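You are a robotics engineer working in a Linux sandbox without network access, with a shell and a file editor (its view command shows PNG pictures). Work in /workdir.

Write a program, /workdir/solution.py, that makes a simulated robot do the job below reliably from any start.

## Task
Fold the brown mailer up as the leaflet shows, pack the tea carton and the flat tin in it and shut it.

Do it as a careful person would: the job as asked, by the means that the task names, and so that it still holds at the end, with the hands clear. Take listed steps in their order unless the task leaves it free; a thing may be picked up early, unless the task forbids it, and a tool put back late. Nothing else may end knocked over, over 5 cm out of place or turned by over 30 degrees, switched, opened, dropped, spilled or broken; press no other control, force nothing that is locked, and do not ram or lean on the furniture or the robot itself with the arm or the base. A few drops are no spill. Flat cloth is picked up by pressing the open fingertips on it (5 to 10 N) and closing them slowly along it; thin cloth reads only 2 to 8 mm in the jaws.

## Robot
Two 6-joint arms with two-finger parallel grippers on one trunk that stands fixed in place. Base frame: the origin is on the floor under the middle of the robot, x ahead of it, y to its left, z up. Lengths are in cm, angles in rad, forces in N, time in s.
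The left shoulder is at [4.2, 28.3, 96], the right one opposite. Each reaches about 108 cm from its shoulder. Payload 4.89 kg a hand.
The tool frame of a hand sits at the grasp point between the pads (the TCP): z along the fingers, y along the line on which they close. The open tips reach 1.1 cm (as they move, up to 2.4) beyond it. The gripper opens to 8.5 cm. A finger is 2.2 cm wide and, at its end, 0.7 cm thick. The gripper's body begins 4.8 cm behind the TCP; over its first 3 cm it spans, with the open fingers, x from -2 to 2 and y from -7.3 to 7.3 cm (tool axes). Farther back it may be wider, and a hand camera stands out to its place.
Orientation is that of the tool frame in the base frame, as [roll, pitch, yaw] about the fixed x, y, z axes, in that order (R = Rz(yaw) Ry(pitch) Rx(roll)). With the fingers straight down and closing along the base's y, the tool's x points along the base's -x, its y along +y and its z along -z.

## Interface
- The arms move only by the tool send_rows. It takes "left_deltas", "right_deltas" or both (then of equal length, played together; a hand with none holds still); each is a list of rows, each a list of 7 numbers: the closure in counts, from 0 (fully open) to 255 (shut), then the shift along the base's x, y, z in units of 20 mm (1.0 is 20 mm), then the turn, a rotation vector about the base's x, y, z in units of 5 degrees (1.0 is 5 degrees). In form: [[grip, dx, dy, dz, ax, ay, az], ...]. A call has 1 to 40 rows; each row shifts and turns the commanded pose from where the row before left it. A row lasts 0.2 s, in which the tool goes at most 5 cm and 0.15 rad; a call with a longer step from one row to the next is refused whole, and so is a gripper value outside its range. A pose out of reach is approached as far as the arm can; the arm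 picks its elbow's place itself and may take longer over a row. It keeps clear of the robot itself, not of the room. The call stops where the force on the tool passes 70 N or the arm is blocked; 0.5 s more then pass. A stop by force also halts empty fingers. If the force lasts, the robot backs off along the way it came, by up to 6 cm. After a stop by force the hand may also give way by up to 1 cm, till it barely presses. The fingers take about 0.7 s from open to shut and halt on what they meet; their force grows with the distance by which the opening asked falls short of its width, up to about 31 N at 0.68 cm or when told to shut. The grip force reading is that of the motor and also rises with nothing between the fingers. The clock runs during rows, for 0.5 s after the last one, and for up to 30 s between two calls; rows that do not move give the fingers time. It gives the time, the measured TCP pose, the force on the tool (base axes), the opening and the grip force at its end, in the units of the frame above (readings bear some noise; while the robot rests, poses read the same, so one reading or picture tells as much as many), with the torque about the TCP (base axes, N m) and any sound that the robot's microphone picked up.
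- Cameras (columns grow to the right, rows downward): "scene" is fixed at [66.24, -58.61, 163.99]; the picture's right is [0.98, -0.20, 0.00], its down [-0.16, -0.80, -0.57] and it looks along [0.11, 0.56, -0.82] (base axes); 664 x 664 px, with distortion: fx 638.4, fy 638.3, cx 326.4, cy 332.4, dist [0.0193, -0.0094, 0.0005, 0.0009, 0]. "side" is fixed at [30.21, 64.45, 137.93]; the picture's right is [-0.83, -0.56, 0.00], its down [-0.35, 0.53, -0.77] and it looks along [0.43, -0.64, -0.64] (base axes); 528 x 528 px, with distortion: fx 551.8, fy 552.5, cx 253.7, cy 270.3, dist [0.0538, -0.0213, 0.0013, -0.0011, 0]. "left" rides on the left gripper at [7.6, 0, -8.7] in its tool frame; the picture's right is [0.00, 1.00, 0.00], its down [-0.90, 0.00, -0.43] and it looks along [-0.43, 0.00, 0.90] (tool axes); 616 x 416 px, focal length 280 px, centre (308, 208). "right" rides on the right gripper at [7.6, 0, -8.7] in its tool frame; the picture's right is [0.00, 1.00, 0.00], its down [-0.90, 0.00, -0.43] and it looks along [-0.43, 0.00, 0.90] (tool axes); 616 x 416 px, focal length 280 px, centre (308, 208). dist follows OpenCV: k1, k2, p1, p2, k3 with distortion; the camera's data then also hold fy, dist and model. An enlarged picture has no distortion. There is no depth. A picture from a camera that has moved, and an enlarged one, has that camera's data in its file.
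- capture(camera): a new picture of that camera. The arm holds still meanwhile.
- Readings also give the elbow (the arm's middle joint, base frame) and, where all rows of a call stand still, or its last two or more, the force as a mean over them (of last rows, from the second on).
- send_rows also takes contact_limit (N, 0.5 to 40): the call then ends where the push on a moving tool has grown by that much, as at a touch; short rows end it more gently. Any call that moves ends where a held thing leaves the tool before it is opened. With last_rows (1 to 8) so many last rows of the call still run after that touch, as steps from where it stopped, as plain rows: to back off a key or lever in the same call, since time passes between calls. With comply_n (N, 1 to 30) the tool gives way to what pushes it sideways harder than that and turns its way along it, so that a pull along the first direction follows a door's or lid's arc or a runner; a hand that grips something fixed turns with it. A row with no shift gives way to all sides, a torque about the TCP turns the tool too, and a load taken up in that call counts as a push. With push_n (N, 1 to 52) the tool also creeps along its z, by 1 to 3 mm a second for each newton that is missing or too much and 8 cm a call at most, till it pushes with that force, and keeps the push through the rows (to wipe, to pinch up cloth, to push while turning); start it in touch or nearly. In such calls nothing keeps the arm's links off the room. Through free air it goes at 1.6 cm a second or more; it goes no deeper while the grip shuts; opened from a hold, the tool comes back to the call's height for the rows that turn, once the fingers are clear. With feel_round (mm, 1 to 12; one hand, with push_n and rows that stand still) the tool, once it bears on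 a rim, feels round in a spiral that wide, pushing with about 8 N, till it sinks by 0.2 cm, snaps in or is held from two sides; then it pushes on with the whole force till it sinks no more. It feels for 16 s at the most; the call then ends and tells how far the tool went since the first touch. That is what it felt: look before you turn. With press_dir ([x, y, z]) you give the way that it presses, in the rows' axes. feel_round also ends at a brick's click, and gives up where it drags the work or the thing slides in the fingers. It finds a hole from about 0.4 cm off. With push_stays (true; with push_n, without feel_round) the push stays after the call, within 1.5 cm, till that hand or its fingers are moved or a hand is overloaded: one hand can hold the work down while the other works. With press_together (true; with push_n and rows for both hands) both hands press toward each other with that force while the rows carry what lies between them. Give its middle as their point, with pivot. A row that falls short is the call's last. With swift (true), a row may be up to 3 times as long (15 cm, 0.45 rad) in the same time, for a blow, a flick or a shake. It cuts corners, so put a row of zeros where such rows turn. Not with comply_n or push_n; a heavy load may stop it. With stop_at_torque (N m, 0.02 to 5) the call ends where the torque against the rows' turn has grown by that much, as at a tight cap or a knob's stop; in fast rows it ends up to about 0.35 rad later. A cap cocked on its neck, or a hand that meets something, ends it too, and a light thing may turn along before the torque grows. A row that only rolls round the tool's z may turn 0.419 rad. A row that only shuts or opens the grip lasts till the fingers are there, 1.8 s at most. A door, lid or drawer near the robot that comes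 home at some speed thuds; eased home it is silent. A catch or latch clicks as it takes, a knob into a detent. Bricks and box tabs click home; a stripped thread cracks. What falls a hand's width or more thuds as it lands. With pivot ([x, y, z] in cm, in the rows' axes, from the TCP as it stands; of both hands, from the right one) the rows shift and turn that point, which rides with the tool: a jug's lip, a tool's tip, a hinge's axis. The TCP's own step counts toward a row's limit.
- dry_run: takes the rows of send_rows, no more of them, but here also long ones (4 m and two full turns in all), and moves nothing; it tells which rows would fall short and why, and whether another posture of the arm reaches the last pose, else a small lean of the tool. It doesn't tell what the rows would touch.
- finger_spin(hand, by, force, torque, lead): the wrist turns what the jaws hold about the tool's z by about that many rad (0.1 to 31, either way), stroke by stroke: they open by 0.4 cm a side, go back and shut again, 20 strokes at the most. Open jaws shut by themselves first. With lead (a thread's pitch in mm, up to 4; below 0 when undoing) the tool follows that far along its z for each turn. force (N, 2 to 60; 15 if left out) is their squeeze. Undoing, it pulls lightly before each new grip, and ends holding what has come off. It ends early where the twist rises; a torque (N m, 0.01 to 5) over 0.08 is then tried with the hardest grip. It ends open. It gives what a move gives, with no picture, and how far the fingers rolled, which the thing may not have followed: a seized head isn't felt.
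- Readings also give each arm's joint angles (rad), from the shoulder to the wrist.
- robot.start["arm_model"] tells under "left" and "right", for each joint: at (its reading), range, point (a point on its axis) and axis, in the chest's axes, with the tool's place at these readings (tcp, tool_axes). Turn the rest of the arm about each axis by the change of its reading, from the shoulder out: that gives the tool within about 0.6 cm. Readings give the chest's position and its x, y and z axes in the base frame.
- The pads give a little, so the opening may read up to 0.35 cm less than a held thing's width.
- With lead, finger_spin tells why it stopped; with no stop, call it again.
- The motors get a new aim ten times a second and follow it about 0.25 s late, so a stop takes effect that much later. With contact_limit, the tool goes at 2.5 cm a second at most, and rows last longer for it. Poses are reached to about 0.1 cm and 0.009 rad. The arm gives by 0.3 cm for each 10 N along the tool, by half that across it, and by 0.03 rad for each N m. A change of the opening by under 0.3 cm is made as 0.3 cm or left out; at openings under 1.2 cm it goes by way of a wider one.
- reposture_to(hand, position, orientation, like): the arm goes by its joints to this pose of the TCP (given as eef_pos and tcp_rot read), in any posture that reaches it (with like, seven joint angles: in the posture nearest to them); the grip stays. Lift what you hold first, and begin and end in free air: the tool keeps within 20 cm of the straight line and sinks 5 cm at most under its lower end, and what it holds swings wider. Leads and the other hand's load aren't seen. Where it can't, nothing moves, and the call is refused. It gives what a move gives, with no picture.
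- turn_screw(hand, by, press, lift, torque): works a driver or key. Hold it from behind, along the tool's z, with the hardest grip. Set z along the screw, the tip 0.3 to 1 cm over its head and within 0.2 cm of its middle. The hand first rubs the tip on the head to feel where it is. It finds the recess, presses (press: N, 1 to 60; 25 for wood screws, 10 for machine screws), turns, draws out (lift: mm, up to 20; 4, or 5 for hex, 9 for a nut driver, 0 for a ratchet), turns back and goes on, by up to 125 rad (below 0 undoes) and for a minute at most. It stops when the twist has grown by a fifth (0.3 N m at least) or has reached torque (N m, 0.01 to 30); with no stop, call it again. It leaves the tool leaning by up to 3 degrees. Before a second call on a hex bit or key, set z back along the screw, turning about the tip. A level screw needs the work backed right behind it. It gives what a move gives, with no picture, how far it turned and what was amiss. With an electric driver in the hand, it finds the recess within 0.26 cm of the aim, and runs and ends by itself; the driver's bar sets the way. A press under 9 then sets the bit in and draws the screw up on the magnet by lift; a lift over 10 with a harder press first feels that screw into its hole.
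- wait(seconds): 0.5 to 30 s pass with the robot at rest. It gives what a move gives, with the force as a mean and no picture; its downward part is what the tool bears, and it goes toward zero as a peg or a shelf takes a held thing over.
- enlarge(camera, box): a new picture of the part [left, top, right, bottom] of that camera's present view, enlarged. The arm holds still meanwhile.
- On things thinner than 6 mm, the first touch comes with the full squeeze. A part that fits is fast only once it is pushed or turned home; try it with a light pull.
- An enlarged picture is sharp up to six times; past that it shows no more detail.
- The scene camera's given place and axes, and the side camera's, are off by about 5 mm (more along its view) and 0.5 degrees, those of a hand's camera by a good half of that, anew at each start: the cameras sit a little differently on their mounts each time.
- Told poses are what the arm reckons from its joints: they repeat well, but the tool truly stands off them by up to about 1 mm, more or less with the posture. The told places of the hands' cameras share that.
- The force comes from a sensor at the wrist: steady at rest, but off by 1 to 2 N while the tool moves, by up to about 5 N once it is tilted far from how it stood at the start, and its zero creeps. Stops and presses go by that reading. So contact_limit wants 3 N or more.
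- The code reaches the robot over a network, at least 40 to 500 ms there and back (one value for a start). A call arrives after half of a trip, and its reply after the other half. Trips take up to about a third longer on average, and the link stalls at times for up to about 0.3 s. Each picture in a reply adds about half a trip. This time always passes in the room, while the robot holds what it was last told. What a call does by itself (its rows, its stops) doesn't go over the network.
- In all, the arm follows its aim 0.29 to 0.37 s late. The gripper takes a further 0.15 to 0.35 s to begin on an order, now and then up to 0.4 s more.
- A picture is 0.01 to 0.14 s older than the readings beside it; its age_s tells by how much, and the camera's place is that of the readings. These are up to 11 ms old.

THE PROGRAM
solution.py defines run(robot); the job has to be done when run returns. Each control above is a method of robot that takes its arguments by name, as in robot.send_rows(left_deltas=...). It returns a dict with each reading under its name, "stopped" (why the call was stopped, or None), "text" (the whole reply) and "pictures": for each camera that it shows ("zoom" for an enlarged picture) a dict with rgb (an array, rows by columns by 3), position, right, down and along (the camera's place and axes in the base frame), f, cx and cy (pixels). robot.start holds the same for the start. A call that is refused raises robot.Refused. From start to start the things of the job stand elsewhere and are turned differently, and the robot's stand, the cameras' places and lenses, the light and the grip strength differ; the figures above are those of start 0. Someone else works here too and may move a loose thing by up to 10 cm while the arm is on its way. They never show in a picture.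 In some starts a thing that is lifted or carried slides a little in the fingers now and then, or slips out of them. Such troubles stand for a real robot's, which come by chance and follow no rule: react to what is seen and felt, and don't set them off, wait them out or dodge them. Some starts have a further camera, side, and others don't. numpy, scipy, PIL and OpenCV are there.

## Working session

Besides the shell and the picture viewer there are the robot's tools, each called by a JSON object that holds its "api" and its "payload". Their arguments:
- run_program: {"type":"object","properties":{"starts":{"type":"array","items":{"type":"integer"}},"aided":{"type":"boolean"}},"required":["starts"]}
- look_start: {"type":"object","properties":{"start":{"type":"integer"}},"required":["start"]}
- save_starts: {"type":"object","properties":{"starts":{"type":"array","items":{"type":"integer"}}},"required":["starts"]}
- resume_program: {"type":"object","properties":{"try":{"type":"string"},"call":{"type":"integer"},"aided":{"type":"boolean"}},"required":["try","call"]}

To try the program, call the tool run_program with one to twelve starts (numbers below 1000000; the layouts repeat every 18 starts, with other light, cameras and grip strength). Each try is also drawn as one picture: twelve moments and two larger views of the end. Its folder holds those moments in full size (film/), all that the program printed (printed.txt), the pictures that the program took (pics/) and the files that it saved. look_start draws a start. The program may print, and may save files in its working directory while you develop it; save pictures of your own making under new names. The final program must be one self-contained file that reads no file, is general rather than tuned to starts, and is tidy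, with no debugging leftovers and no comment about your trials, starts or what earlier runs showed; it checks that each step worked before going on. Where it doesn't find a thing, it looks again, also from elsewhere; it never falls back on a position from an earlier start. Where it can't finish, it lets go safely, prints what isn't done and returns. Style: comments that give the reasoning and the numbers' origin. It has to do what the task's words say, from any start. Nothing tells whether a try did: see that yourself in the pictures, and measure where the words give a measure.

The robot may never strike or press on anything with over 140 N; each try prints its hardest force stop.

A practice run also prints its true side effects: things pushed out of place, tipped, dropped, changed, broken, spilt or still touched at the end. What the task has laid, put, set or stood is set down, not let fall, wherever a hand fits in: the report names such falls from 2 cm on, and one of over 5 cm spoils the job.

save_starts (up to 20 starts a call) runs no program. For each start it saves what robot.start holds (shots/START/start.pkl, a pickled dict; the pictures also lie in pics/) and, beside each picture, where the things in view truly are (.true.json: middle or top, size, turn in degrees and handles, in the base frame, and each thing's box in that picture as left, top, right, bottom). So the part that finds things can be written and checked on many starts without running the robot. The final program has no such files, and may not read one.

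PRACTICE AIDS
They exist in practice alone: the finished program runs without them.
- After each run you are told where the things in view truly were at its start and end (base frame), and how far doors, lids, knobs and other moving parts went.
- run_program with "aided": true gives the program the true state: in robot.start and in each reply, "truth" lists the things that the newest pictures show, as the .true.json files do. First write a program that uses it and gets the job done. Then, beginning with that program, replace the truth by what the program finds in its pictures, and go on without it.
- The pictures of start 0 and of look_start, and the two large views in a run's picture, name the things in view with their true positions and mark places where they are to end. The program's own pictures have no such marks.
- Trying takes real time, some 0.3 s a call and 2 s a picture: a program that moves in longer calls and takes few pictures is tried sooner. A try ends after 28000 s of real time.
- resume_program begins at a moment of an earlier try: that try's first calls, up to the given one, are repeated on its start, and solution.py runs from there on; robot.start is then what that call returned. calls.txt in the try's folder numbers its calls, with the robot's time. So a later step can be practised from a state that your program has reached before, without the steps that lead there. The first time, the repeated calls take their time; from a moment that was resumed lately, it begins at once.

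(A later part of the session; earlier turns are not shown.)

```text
truly, parts that move: brown mailer right lid wing turns from 90 (shut) to 0 (open) degrees: 0 at the start, 0 to 157.7 on the way, 89.1 at the end; brown mailer tuck flap turns from 90 (shut) to 0 (open) degrees: -0 at the start, -0 to 112.4 on the way, 88.3 at the end; brown mailer left inner wall turns from 90 (shut) to 0 (open) degrees: 0 at the start, 0 to 109.8 on the way, 91 at the end; brown mailer lid turns from 90 (shut) to 0 (open) degrees: -0 at the start, -4.8 to 91.3 on the way, 91.3 at the end; brown mailer left wall top turns from 90 (shut) to 0 (open) degrees: 0 at the start, -0.5 to 98.9 on the way, 88.4 at the end; brown mailer left outer wall turns from 90 (shut) to 0 (open) degrees: -0 at the start, -0 to 90.4 on the way, 89.6 at the end; brown mailer right back ear turns from 90 (shut) to 0 (open) degrees: 0 at the start, -32.7 to 150.4 on the way, 89.5 at the end; brown mailer left front ear turns from 90 (shut) to 0 (open) degrees: -0 at the start, -33 to 147.2 on the way, 89.5 at the end
The mailer is folded, packed and shut.

start 1011: the program ran to its end; ended at 671 s after 306 calls; force stops 0; side effects: none; picture: runs/034_start1011/film.png
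truly, at the start (base frame, cm): brown mailer middle [37.3, -9.6, 74.1], turned -93.0 degrees; tea carton middle [41.3, 24.7, 75.0], turned 154.0 degrees; brown mailer inside top [37.7, -9.6, 74.3], turned -93.0 degrees; flat tin middle [42.5, -42.5, 74.9], turned -111.0 degrees; brown mailer left lid wing middle [55.0, -0.1, 74.1], turned to 0.0 degrees (shut 90.0, open 0.0); brown mailer left back ear middle [46.4, 1.2, 74.1], turned to 0.0 degrees (shut 90.0, open 0.0); mailer leaflet middle [80.3, -2.2, 87.3], turned -79.0 degrees; brown mailer lid middle [54.5, -10.4, 74.1], turned to -0.0 degrees (shut 90.0, open 0.0); brown mailer tuck flap middle [62.7, -10.8, 74.1], turned to -0.0 degrees (shut 90.0, open 0.0); brown mailer left wall top middle [38.0, 6.1, 74.1], turned to 0.0 degrees (shut 90.0, open 0.0); brown mailer left inner wall middle [38.2, 9.6, 74.1], turned to 0.0 degrees (shut 90.0, open 0.0); brown mailer left outer wall middle [37.9, 2.7, 74.1], turned to -0.0 degrees (shut 90.0, open 0.0); brown mailer back wall middle [46.0, -10.0, 74.1], turned to -0.0 degrees (shut 90.0, open 0.0); brown mailer right lid wing middle [54.0, -20.7, 74.1], turned to 0.0 degrees (shut 90.0, open 0.0); brown mailer right back ear middle [45.3, -21.2, 74.1], turned to 0.0 degrees (shut 90.0, open 0.0); brown mailer right inner wall middle [36.4, -28.7, 74.1], turned to 0.0 degrees (shut 90.0, open 0.0)
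truly, at the end (base frame, cm): brown mailer middle [47.1, -7.0, 74.1], turned -91.0 degrees; tea carton middle [47.4, -5.9, 75.3], turned 90.0 degrees; brown mailer inside top [47.5, -7.0, 74.3], turned -91.0 degrees; flat tin middle [47.5, -6.7, 77.2], turned 179.0 degrees; brown mailer right wall top middle [46.9, -15.8, 80.5], turned to 90.3 degrees (shut 90.0, open 0.0); brown mailer right back ear middle [49.9, -15.8, 77.1], turned to 89.5 degrees (shut 90.0, open 0.0); brown mailer right outer wall middle [46.8, -16.1, 77.3], turned to 89.6 degrees (shut 90.0, open 0.0); brown mailer right lid wing middle [47.0, -14.8, 77.9], turned to 92.8 degrees (shut 90.0, open 0.0); brown mailer right inner wall middle [46.9, -15.4, 77.4], turned to 89.1 degrees (shut 90.0, open 0.0); brown mailer right front ear middle [43.7, -15.7, 77.2], turned to 89.5 degrees (shut 90.0, open 0.0); green t-shirt middle [61.7, 50.2, 77.7], its own corners (two of the hem, then the upper outer ends) [[60.7, 41.9, 74.2], [58.9, 50.9, 74.2], [71.8, 51.9, 74.1], [54.2, 44.5, 74.1]], the middle of its top edge [68.6, 59.0, 74.7], 17% lying open; brown mailer lid middle [47.1, -7.0, 80.2], turned to 91.4 degrees (shut 90.0, open 0.0); brown mailer back wall middle [52.5, -7.1, 77.3], turned to 91.1 degrees (shut 90.0, open 0.0); brown mailer tuck flap middle [41.8, -6.9, 77.2], turned to 88.2 degrees (shut 90.0, open 0.0); brown mailer front wall middle [41.5, -6.9, 77.3], turned to 89.3 degrees (shut 90.0, open 0.0); brown mailer left wall top middle [47.2, 1.8, 80.5], turned to 88.3 degrees (shut 90.0, open 0.0)
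truly, parts that move: brown mailer left lid wing turns from 90 (shut) to 0 (open) degrees: 0 at the start, 0 to 154.8 on the way, 89.1 at the end; brown mailer left back ear turns from 90 (shut) to 0 (open) degrees: 0 at the start, -29.2 to 150.6 on the way, 89.5 at the end; brown mailer lid turns from 90 (shut) to 0 (open) degrees: -0 at the start, -5 to 91.4 on the way, 91.4 at the end; brown mailer tuck flap turns from 90 (shut) to 0 (open) degrees: -0 at the start, -0 to 113.5 on the way, 88.2 at the end; brown mailer left wall top turns from 90 (shut) to 0 (open) degrees: 0 at the start, -0.5 to 98.9 on the way, 88.3 at the end; brown mailer left inner wall turns from 90 (shut) to 0 (open) degrees: 0 at the start, 0 to 109.6 on the way, 91.1 at the end; brown mailer left outer wall turns from 90 (shut) to 0 (open) degrees: -0 at the start, -0 to 90.3 on the way, 89.6 at the end; brown mailer back wall turns from 90 (shut) to 0 (open) degrees: -0 at the start, -0 to 148.5 on the way, 91.1 at the end
The mailer is folded, packed and shut.
```

```bash
cd /workdir; cmp solution.py dev/out/final_v1.py && echo same; ls runs | tail -20; ls runs/034_start1005 runs/034_start1005/pics runs/034_start1005/film; cat runs/034_start1005/printed.txt
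```

```text
same
032_start119
032_start123
032_start96
033_start105
033_start119
033_start123
033_start137
033_start141
034_start1000
034_start1001
034_start1002
034_start1003
034_start1004
034_start1005
034_start1006
034_start1007
034_start1008
034_start1009
034_start1010
034_start1011
runs/034_start1005:
calls.txt
film
film.png
pics
printed.txt
solution.py

runs/034_start1005/film:
00_0s.png
01_27s.png
02_64s.png
03_90s.png
04_117s.png
05_153s.png
06_218s.png
07_276s.png
08_345s.png
09_429s.png
10_592s.png
11_692s.png

runs/034_start1005/pics:
000_left.json
000_left.png
000_right.json
000_right.png
000_scene.json
000_scene.png
000_side.json
000_side.png
002_left.json
002_left.png
003_right.json
003_right.png
010_left.json
010_left.png
011_right.json
011_right.png
014_left.json
014_left.png
015_right.json
015_right.png
018_left.json
018_left.png
020_right.json
020_right.png
027_left.json
027_left.png
029_left.json
029_left.png
067_left.json
067_left.png
070_left.json
070_left.png
081_left.json
081_left.png
083_left.json
083_left.png
100_right.json
100_right.png
103_right.json
103_right.png
116_right.json
116_right.png
118_right.json
118_right.png
142_left.json
142_left.png
144_left.json
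144_left.png
147_left.json
147_left.png
168_left.json
168_left.png
170_left.json
170_left.png
192_left.json
192_left.png
194_left.json
194_left.png
196_right.json
196_right.png
216_right.json
216_right.png
218_right.json
218_right.png
239_right.json
239_right.png
241_right.json
241_right.png
244_left.json
244_left.png
250_left.json
250_left.png
253_left.json
253_left.png
266_left.json
266_left.png
268_left.json
268_left.png
273_right.json
273_right.png
276_right.json
276_right.png
279_right.json
279_right.png
285_right.json
285_right.png
292_right.json
292_right.png
294_right.json
294_right.png
306_right.json
306_right.png
308_right.json
308_right.png
321_left.json
321_left.png
323_left.json
323_left.png
332_left.json
332_left.png
334_left.json
334_left.png
349_left.json
349_left.png
351_left.json
351_left.png
The mailer is folded, packed and shut.
```

```bash
cd /workdir; cat runs/034_start1004/printed.txt; ls runs/034_start1004/pics; wc -l runs/034_start1004/calls.txt; ls runs/034_start1007/pics; cat runs/034_start1007/printed.txt
```

```text
roll_side: the right outer wall is at 52 degrees
lay_tea: the jaws are empty
The mailer is folded, packed and shut.
000_left.json
000_left.png
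000_right.json
000_right.png
000_scene.json
000_scene.png
000_side.json
000_side.png
002_left.json
002_left.png
003_right.json
003_right.png
010_left.json
010_left.png
011_right.json
011_right.png
014_left.json
014_left.png
015_right.json
015_right.png
018_left.json
018_left.png
020_right.json
020_right.png
027_left.json
027_left.png
029_left.json
029_left.png
067_left.json
067_left.png
069_left.json
069_left.png
080_left.json
080_left.png
083_left.json
083_left.png
100_right.json
100_right.png
103_right.json
103_right.png
116_right.json
116_right.png
118_right.json
118_right.png
142_left.json
142_left.png
144_left.json
144_left.png
147_left.json
147_left.png
168_left.json
168_left.png
170_left.json
170_left.png
193_left.json
193_left.png
195_left.json
195_left.png
197_right.json
197_right.png
217_right.json
217_right.png
219_right.json
219_right.png
240_right.json
240_right.png
242_right.json
242_right.png
266_right.json
266_right.png
268_right.json
268_right.png
271_left.json
271_left.png
277_left.json
277_left.png
280_left.json
280_left.png
291_left.json
291_left.png
293_left.json
293_left.png
296_left.json
296_left.png
298_left.json
298_left.png
305_left.json
305_left.png
308_left.json
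308_left.png
320_left.json
320_left.png
323_left.json
323_left.png
327_right.json
327_right.png
330_right.json
330_right.png
333_right.json
333_right.png
339_right.json
339_right.png
346_right.json
346_right.png
348_right.json
348_right.png
360_right.json
360_right.png
362_right.json
362_right.png
375_left.json
375_left.png
377_left.json
377_left.png
387_left.json
387_left.png
389_left.json
389_left.png
404_left.json
404_left.png
406_left.json
406_left.png
356 runs/034_start1004/calls.txt
000_left.json
000_left.png
000_right.json
000_right.png
000_scene.json
000_scene.png
000_side.json
000_side.png
002_left.json
002_left.png
003_right.json
003_right.png
010_left.json
010_left.png
011_right.json
011_right.png
014_left.json
014_left.png
015_right.json
015_right.png
018_left.json
018_left.png
020_right.json
020_right.png
027_left.json
027_left.png
029_left.json
029_left.png
068_left.json
068_left.png
070_left.json
070_left.png
081_left.json
081_left.png
084_left.json
084_left.png
101_right.json
101_right.png
103_right.json
103_right.png
116_right.json
116_right.png
118_right.json
118_right.png
142_left.json
142_left.png
144_left.json
144_left.png
147_left.json
147_left.png
168_left.json
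168_left.png
170_left.json
170_left.png
191_left.json
191_left.png
194_left.json
194_left.png
196_right.json
196_right.png
216_right.json
216_right.png
218_right.json
218_right.png
239_right.json
239_right.png
241_right.json
241_right.png
244_left.json
244_left.png
250_left.json
250_left.png
254_left.json
254_left.png
267_left.json
267_left.png
269_left.json
269_left.png
273_right.json
273_right.png
276_right.json
276_right.png
279_right.json
279_right.png
285_right.json
285_right.png
292_right.json
292_right.png
294_right.json
294_right.png
306_right.json
306_right.png
308_right.json
308_right.png
321_left.json
321_left.png
323_left.json
323_left.png
332_left.json
332_left.png
334_left.json
334_left.png
349_left.json
349_left.png
351_left.json
351_left.png
The mailer is folded, packed and shut.
```

```bash
cd /workdir; python3 - <<'E'
import cv2, numpy as np
def sheet(paths,out,cols=3):
    ims=[]
    for p in paths:
        im=cv2.imread(p); im=cv2.resize(im,(616,416)); cv2.putText(im,p.split('/')[1][-4:]+' '+p.split('/')[-1],(5,20),0,0.6,(0,255,255),2); ims.append(im)
    while len(ims)%cols: ims.append(np.zeros_like(ims[0]))
    cv2.imwrite(out,np.vstack([np.hstack(ims[i:i+cols]) for i in range(0,len(ims),cols)]))
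sheet([f'runs/034_start1005/pics/{n}.png' for n in ['285_right','292_right','294_right']]+[f'runs/034_start1007/pics/{n}.png' for n in ['285_right','292_right','294_right']],'dev/out/chk_tin.png')
sheet([f'runs/034_start1004/pics/{n}.png' for n in ['271_left','277_left','280_left','291_left','293_left','296_left','298_left','305_left','308_left']],'dev/out/chk_1004.png')
E
sed -n 225,275p runs/034_start1004/calls.txt | cut -c1-220
```

```text
225 561.5 s send_rows
226 563.5 s send_rows
227 563.7 s capture
228 566.3 s send_rows
229 569.6 s send_rows
230 571.6 s send_rows
231 571.8 s dry_run
232 575.9 s send_rows
233 576.1 s capture
234 577.5 s send_rows
235 580.3 s send_rows
236 580.5 s capture
237 582.3 s send_rows
238 584.2 s send_rows
239 585.4 s send_rows
240 590.6 s send_rows
241 593.5 s send_rows
242 595.1 s send_rows
243 597.7 s send_rows
244 599.9 s send_rows
245 601.9 s send_rows
246 602.1 s capture
247 603.9 s send_rows
248 604.1 s capture
249 606.7 s send_rows
250 608.6 s send_rows
251 608.8 s capture
252 610.2 s send_rows
253 610.5 s capture
254 613.0 s send_rows
255 616.3 s send_rows
256 618.1 s send_rows
257 618.3 s dry_run
258 620.4 s send_rows
259 620.6 s capture
260 622.0 s send_rows
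261 624.8 s send_rows
262 625.0 s capture
263 626.8 s send_rows
264 629.2 s send_rows
265 630.5 s send_rows
266 632.3 s send_rows
267 635.0 s send_rows
268 638.8 s send_rows
269 640.5 s send_rows
270 642.5 s send_rows
271 644.8 s send_rows
272 646.4 s send_rows
273 648.3 s send_rows
274 648.5 s capture
275 650.3 s send_rows
```

View /workdir/dev/out/chk_tin.png

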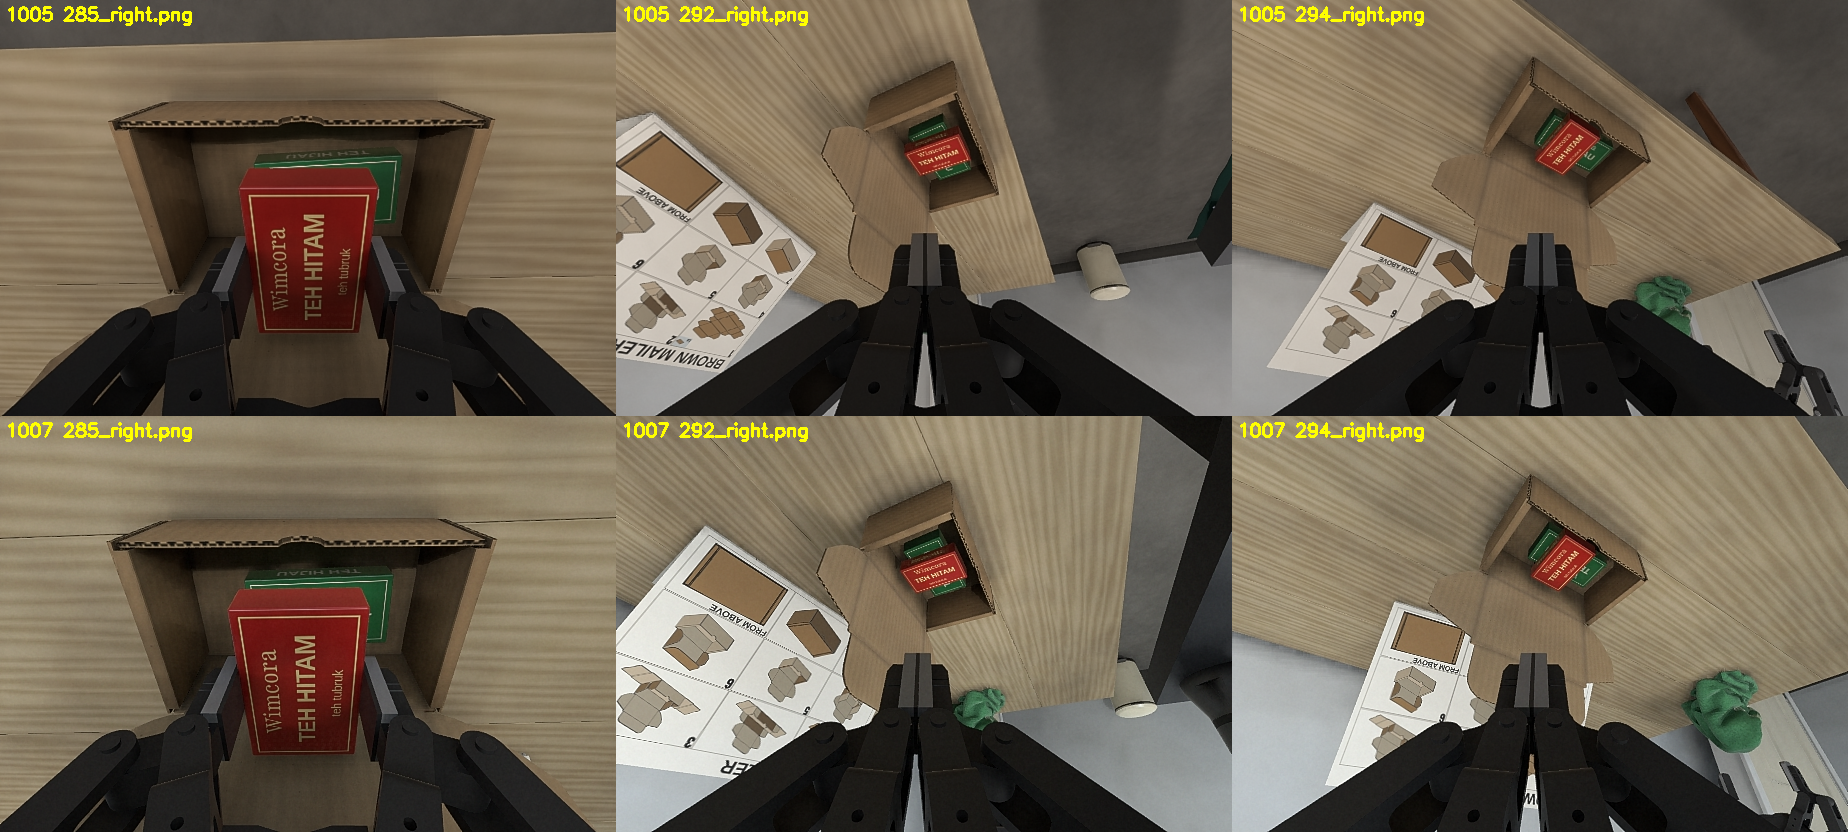

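View /workdir/dev/out/chk_1004.png

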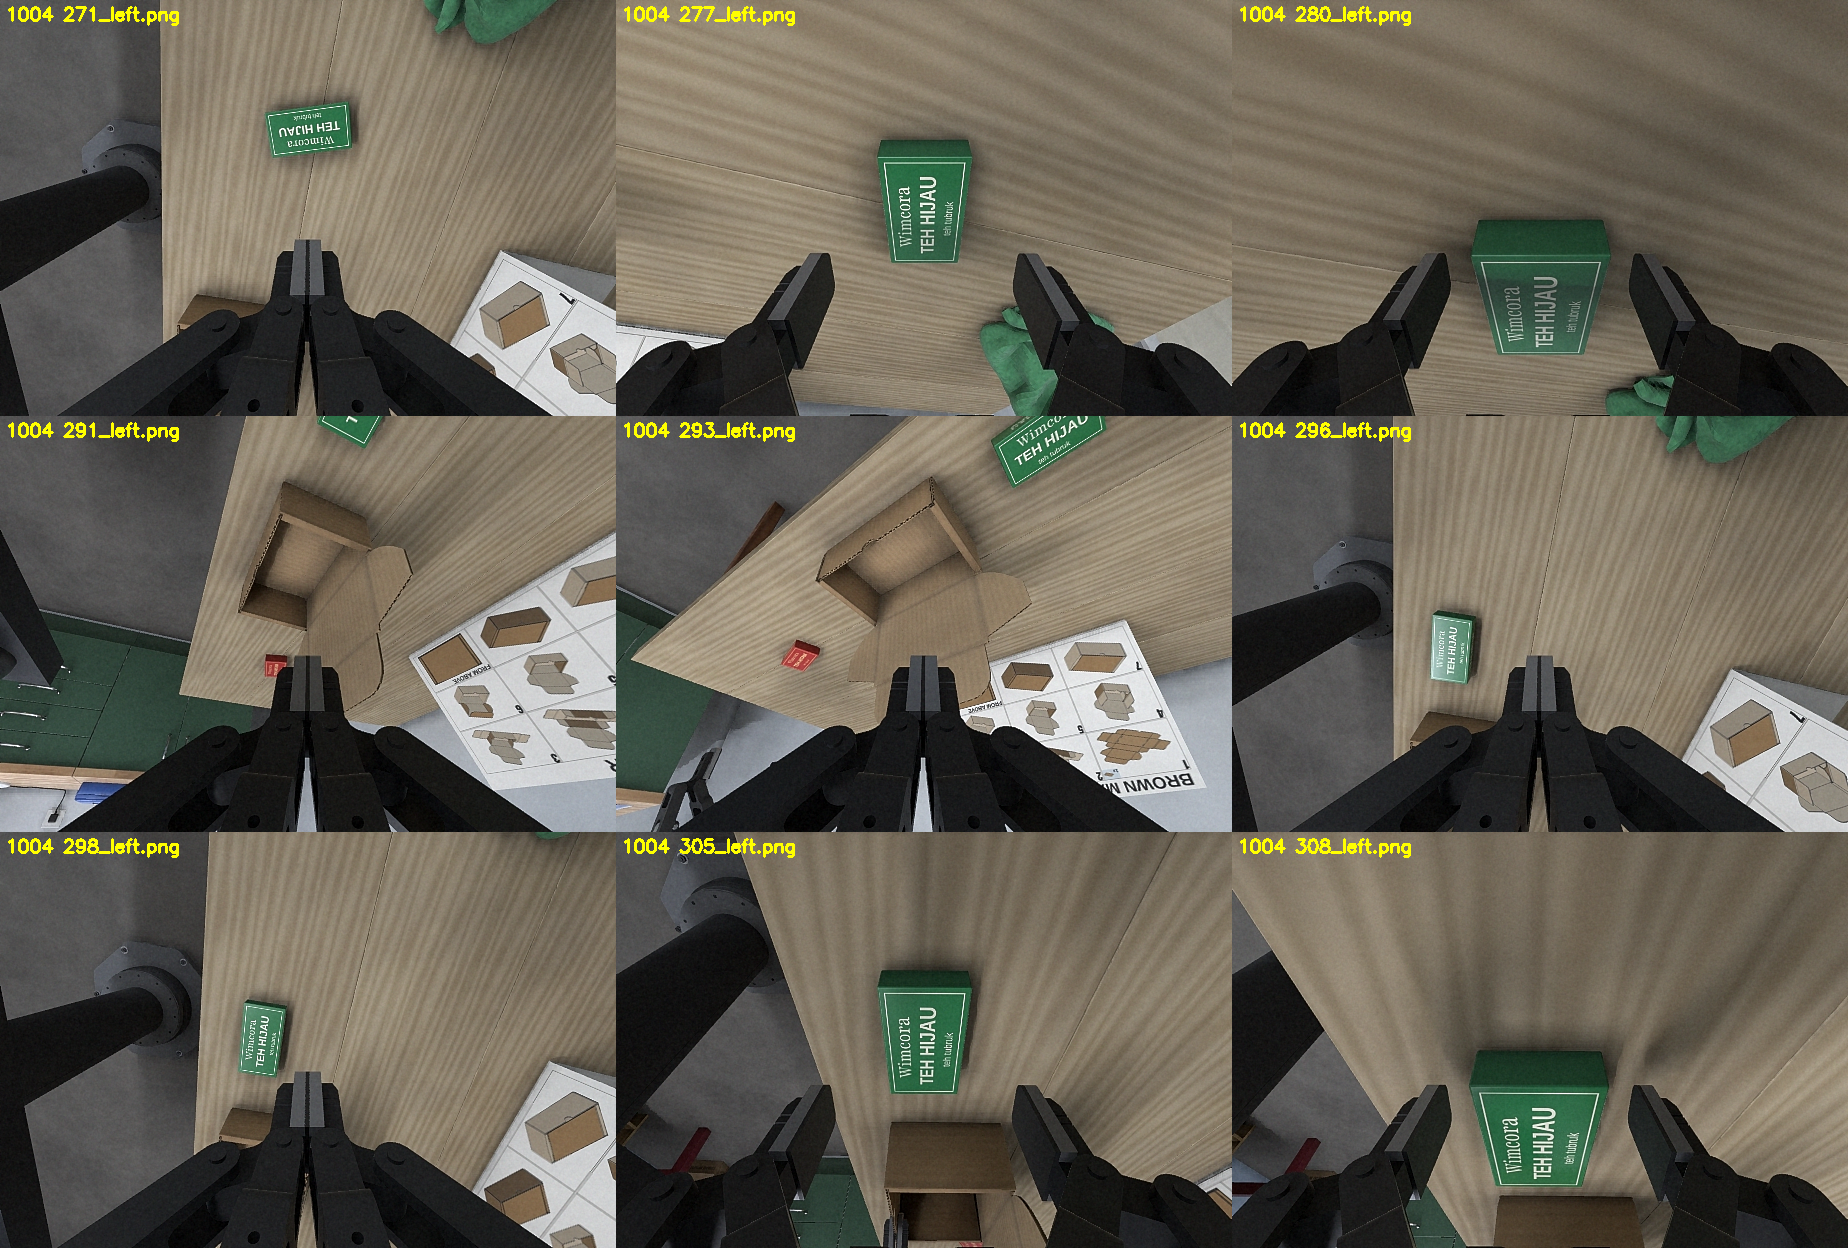

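```bash
cd /workdir; wc -l src/*.py; cat src/p4_job.py | sed -n 1,330p
```

```text
   36 src/exp1.py
    3 src/hack.py
  197 src/p1_arms.py
   74 src/p2_model.py
  352 src/p3_vision.py
  852 src/p4_job.py
    6 src/res.py
   54 src/shim_log.py
   29 src/shim_run.py
   25 src/shim_truth.py
 1628 total
# -------------------------------------------------------------------------------------------- job

def swing(inward, angle):
    """Unit vectors along a panel, crease to edge, and out of its inner face.

    inward points from the edge to the crease while the panel lies flat.
    """
    return -inward * cos(angle) + Z * sin(angle), inward * sin(angle) + Z * cos(angle)


def lid_frame(lid, flap):
    """The flap's crease, direction and outer normal; the lid's angle counts from upright."""
    crease = np.array([HALF_DEPTH, 0, RIM]) + LID * (Z * cos(lid) - U * sin(lid))
    return crease, Z * cos(lid + flap) - U * sin(lid + flap), U * cos(lid + flap) + Z * sin(lid + flap)


# Ways of holding the mailer still. Each gives the holding hand's way in and its way out. A pin
# aims 1.2 below the card's top face, which the arm's give turns into about 25 N.

def pin(point, R, approach, leave):
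    down = touching((*point, 0), R, -Z)
    return ([down.moved(d) for d in (*approach, 6 * Z, 1.2 * Z, -0.9 * Z)],
            [down.moved(d) for d in leave])


def pin_back_wall():
    """Leant away, so that the floor can swing up past upright beside it."""
    R = tool(-90, back=26, out=-32)
    return pin((9.6, 1), R, [(0, -8, 16), (0, -2, 9)], [-3 * R[:, 2], -3 * R[:, 2] + (0, -6, 10)])


def pin_outer_wall():
    """Across the tray, on the working side's outer wall, just inside the crease to be made."""
    return pin((-1.5, 12.8), tool(-90, back=-12, out=-10), [(-3, -25, 14), (-3, 0, 12)], [2 * Z, (-2, 0, 10)])


def pin_floor():
    return pin((-0.8, -3.6), tool(-50, out=-12), [(-1.5, 0, 11)], [2 * Z, 9 * Z, (-1, -6, 14), (-3, -16, 16)])


def pin_side():
    """Open fingers on the flat side wall: two points, so that the blank cannot turn."""
    down = tip_at((0, -17.5, 0), tool(-90, out=-20), OPEN, PAD_HALF_WIDTH)
    return [down.moved(z * Z) for z in (16, 6, 3, 1.2, -0.9)], [down.moved(z * Z) for z in (2, 16)]


def pinch_front_wall():
    grip = tip_at((-HALF_DEPTH, -5.5, 4.3), tool(-90, out=-20), 3)
    way = [grip.moved(-d * grip.R[:, 2]) for d in (13, 6, 3, 0)]
    return way + [grip.opened(0)], [grip, grip, way[0]]


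def brace_back_wall():
    """A fingertip behind the tray, the hand leant aside and out of the lid's way."""
    brace = touching((HALF_DEPTH + SKIN, 0.6, 4.8), rot(Z, 46) @ tool(-90, out=-48), -U)
    way = [brace.moved(d) for d in ((0, -20, 8), (3, -12, 4), (3, 0, 1), (0.8, 0, 0), (0, 0, 0))]
    return way, way[2::-1]


# Eye and camera roll for looks at the mailer. The first two are always used, the others at need.
VIEWS = (((-10, 25, 33), 65), ((-18, 15, 35), 35), ((0, 28, 34), 90), ((-14, 22, 44), 60))
BUMP = 10                 # force that ends a move which should meet nothing
ANY = -180                # least angle of a fold that is only measured


class Job:
    def __init__(self, robot):
        self.arms = Arms(robot)
        self.eyes = Eyes(robot)
        self.state = self.eyes.state
        self.side = 1                             # of the working hand
        self.holds = {}                           # hand: (way of holding, its last pose, way out)
        self.way_back = None                      # to where the good in hand was picked up

    # ---- moving in the mailer's frame

    @property
    def worker(self):
        return HAND[self.side]

    @property
    def holder(self):
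        return HAND[-self.side]

    def near(self, part):
        """The name of a panel on the working side."""
        return f'{self.worker} {part}'

    def frame(self, side):
        """Origin and axes of the mailer's frame, mirrored for the right hand."""
        s = self.state
        return np.array([s['x'], s['y'], s['z']]), rot(Z, s['yaw']) * [1, side, 1]

    def world(self, pose, side=None):
        side = side or self.side
        origin, axes = self.frame(side)
        return Pose(origin + axes @ pose.p, axes @ pose.R * [1, side, 1], pose.w)

    def local(self, point):
        origin, axes = self.frame(self.side)
        return (point - origin) @ axes

    def move(self, work=None, hold=None, **options):
        paths = {hand: [self.world(p) for p in ([path] if isinstance(path, Pose) else path)]
                 for hand, path in ((self.worker, work), (self.holder, hold)) if path is not None}
        return self.arms.follow(paths, **options)

    def move_freely(self, work=None, hold=None, speed=0.5):
        """A slow move, for where the hand passes close to things."""
        if not self.move(work, hold, speed=speed, contact_limit=BUMP):
            raise Trouble('something is in the way')

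    def force(self):
        return self.arms.force(self.worker) @ self.frame(self.side)[1]

    def tip(self):
        pose = self.arms.measured(self.worker)
        return self.local(pose.p + pose.R[:, 2] * tip_reach(pose.w))

    def check_pinch(self):
        if self.arms.measured(self.worker).w < 0.12:              # card reads 0.3, empty jaws 0
            raise Trouble('there is no card in the jaws')

    def park(self, *hands):
        """Beside the mailer, but not so near the shoulder that the arm is in its own way."""
        paths = {}
        for s, hand in HAND.items():
            if hand in hands:
                place = np.array([np.clip(self.state['x'] + 4, 48, 60), 31 * s, self.state['z'] + 23])
                paths[hand] = [Pose(place, tool(90 * s, out=5 * s), OPEN)]
        self.arms.follow(paths, speed=4.5)

    def hold(self, way):
        """The holding hand takes hold, unless it has it already; then the working hand lets go."""
        way_in, way_out = way()
        last = self.world(way_in[-1])
        had, there, _ = self.holds.get(self.holder, (None, last, None))
        anew = had is not way or np.linalg.norm(there.p - last.p) > 1.2
        if anew:
            self.release(self.holder)
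            self.move(hold=way_in[:-3], speed=4)
            self.move_freely(hold=way_in[-3:-1])
            self.holds[self.holder] = way, last, [self.world(p) for p in way_out]
            self.move(hold=way_in[-1], speed=0.7, rest=2)
        self.release(self.worker)
        return anew

    def release(self, *hands):
        for hand in hands:
            if hand in self.holds:
                self.arms.follow({hand: self.holds.pop(hand)[2]}, speed=4)

    def let_go(self):
        """Puts back a good in hand; then both hands open a little and back away as they point."""
        with suppress(Trouble):
            if self.way_back and self.has_good():
                here = self.arms.aim[self.worker]
                self.arms.follow({self.worker: [here.moved(Z * max(0, 13 - self.tip()[2]))]})
                self.move(self.way_back[:-1])
                self.move(self.way_back[-1], speed=0.3, contact_limit=4)
        self.way_back = None
        for hand in (self.worker, self.holder):
            with suppress(OutOfReach):
                if hand not in self.holds:
                    aim = self.arms.aim[hand].opened(min(OPEN, self.arms.aim[hand].w + 1.5))
                    self.arms.follow({hand: [aim, aim, aim.moved(-12 * aim.R[:, 2])]}, speed=2)
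                self.release(hand)
            with suppress(OutOfReach):
                self.park(hand)

    # ---- looking and checking

    def pictures_from(self, eye, target, camera, sides):
        """The hands on these sides each take a picture, from the same place on their own side."""
        with suppress(OutOfReach):                # a picture from short of there will do
            self.arms.follow({HAND[s]: [self.world(looking(eye, target, camera), s)] for s in sides}, speed=4.5)
        return [self.eyes.take(HAND[s]) for s in sides]

    def look(self, expected=None):
        """Finds the mailer anew, and measures the folds that are expected at the given angles."""
        pictures = []
        for eye, camera in VIEWS:
            pictures += self.pictures_from(eye, (0, 4, 3), camera, [self.side])
            if len(pictures) > 1 and self.eyes.track(pictures, expected or {}):
                return pictures
        raise Trouble('the mailer is not to be seen as it should be')

    def achieve(self, step, folds):
        """Does a step until a look shows that it has worked.

        folds gives, for each fold that the step makes, its usual angle and the least that will do.
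        """
        for _ in range(3):
            try:
                step()
            except Trouble as trouble:
                print(f'{step.__name__}: {trouble}')
                self.let_go()
            self.look({name: usual for name, (usual, _) in folds.items()})
            wanting = [name for name, (_, least) in folds.items() if self.state[name] < least]
            if not wanting:
                return
            print(f'{step.__name__}: the {wanting[0]} is at {self.state[wanting[0]]:.0f} degrees')
        raise Trouble(f'the {wanting[0]} does not stay folded')

    def mark(self, tag):
        pass

    def survey(self):
        """Finds the flat blank, the table's height, how the hand cameras sit, and the goods."""
        for x in (52, 38, 66):                    # the middle of the arms' reach first
            self.state.update(x=x, y=0, yaw=0, z=75)              # a usual height for a table
            if self.eyes.find_blank(self.pictures_from((0, 30, 48), (0, 15, 0), 90, HAND)):
                break
        else:
            raise Trouble('there is no flat mailer to be seen')
        probe = tip_at((0, 4, 0), tool(60))
        self.move([probe.moved(0, 8, 18), probe.moved(3 * Z)], speed=4.5)
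        if self.move(probe.moved(-2.5 * Z), speed=0.2, contact_limit=4):
            raise Trouble('the mailer is not where it is seen')
        self.mark('touch')
        self.state['z'] += self.tip()[2] - 2 * SKIN
        self.move(probe.moved(0, 8, 18), speed=4.5)
        pictures = []
        for view in (((4, 27, 36), (5, 6, 0), 115), ((-7, 19, 37), (6, 12, 0), 0), ((0, 30, 48), (0, 15, 0), 90)):
            pictures += self.pictures_from(*view, HAND)
            if len(pictures) > 2 and self.eyes.calibrate(pictures):
                break
        else:
            raise Trouble('the flat mailer is not to be seen as it should be')
        for good in (TEA, TIN):
            self.locate(good)

    def locate(self, good):
        """Looks for a good where it was last seen, then all along the table beside the mailer."""
        x, y = self.state['x'], self.state['y']
        spots = [(x + 2, s * d) for d in (32, 20, 44) for s in (-good.hue, good.hue)]
        if good in self.eyes.goods:
            spots.insert(0, self.eyes.goods[good][:2])
        for spot in spots:
            self.side = 1 if spot[1] > y else -1
            target = self.local(np.array([*spot, self.state['z']]))
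            picture, = self.pictures_from(target + (0, 3, 37), target, 80, [self.side])
            if good in self.eyes.find_goods(picture):
                self.side = 1 if self.eyes.goods[good][1] > y else -1
                return
        raise Trouble(f'the {good.name} is not to be seen')

    def push_off(self, good, least):
        """Pushes a good away from the robot, by 8 or more and till all of it is beyond a least u."""
        corners = self.local(block(good, self.eyes.goods[good]))
        near = corners[:, 0].min()
        start, end = near - 2.3, max(near + 8, least)

        def pose(u, z):                           # two fingers, so that it does not slew past them
            return tip_at((u, corners[:, 1].mean(), z), tool(back=40), 3, -PAD_HALF_WIDTH)

        self.move([pose(start + 14, 14), pose(start, 7), pose(start, 4)], speed=4)
        self.move_freely([pose(start, 0.5), pose(end, 0.5)])
        self.mark('low pushed')
        self.move([pose(end - 2.5, 1), pose(end - 2.5, 10)])

    # ---- front and back walls

    def pry(self, crease, inward, length, finger, top):
        """Lifts a flat panel by friction on its cut edge, and leaves it creased part way up.

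        No finger gets under card that lies flat. Pushed toward its crease with 8 N, the edge
        follows the pad instead. finger(point, angle) is the pose that puts the pad at a point.
        Returns False, with nothing done, if there is no table beside the edge.
        """
        def pose(angle, radius, z):
            return finger(np.asarray(crease) + swing(inward, angle)[0] * radius + Z * z, angle)

        self.move([pose(0, length + 0.8, 9), pose(0, length + 0.8, 3.2)], speed=4)
        self.move_freely(pose(0, length + 0.8, 0.6))
        zero = self.force()
        # The pad has to rest lightly on the table, or it rides over the card. The arm gives 1 cm per 30 N.
        for z in (-0.2, -0.35, -0.5):
            self.move(pose(0, length + 0.8, z), speed=0.5, rest=2)
            load = (self.force() - zero)[2]
            if load > 3:                          # the sensor drifts by up to 2
                break
        else:
            self.move(pose(0, length + 0.8, 9))
            return False
        z += (load - 1) / 30
        radius = length - 0.36
        self.move([pose(0, length + 0.8, z), pose(0, radius, z)], speed=0.6)
        for _ in range(4):
            push = (zero - self.force()) @ inward
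            if push > 6.5:
                break
            radius -= min(0.4, (8 - push) * 0.05)
            self.move(pose(0, radius, z), speed=0.5)
        self.mark(f'pry z={z:.2f} k={length - radius:.2f}')
        self.move([pose(a, radius, z) for a in steps(0, 14, 4)], speed=0.6)
        self.move([pose(a, radius, z) for a in steps(14, top, 5)], speed=1.2)
        self.arms.wait(2)
        self.mark('top')
        kept = 0.55 * (top - 14.5)                # a crease is elastic up to 14.5 degrees
        self.move([pose(a, radius, z) for a in steps(top, kept, 5)] + [pose(kept, length + 1.5, z)], speed=1.5)
        self.mark('set')
        return True

    def drag(self, distance):
        """Draws the blank away from the robot with the hand that pins it."""
        way, last, way_out = self.holds[self.holder]
        last, *way_out = (pose.moved(U * distance) for pose in (last, *way_out))
        self.holds[self.holder] = way, last, way_out
        self.arms.follow({self.holder: [last]}, speed=0.5)
        self.state['x'] += distance
        self.mark('dragged')

    def way_to_workplace(self):
        """Places (x, y, yaw) on the way to one that is square to the robot and clear of the goods."""
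        grid = np.array([(i, j) for i in (-0.5, 0, 0.5) for j in (-0.5, 0, 0.5)])
        spots = np.vstack([grid * good.size[:2] @ rot(Z, yaw)[:2, :2].T + (x, y)
                           for good, (x, y, _, yaw) in self.eyes.goods.items()])

        def gap(place):                           # to the strip of floor and side walls that lies flat
            d = np.abs((spots - place[:2]) @ rot(Z, place[2])[:2, :2]) - (5.6, 22.3)
            return np.min(np.linalg.norm(np.maximum(d, 0), axis=1) + np.minimum(d.max(1), 0))

        start = np.array([self.state[k] for k in PLACE])
        c, s = cos(start[2]), abs(sin(start[2]))
        # There is table about as far forward as the blank lay, and the leaflet stands behind.
        front = start[0] - max(11.8 * c + 11.3 * s, 5 * c + 22 * s)
        places = [np.array([x, y, 0]) for x in np.arange(start[0] + 8.5, front + 9.5, -1) for y in range(-10, 11)]
        # The arms work best at x = 52; below 42 the elbows near their limit at the front ears.
```

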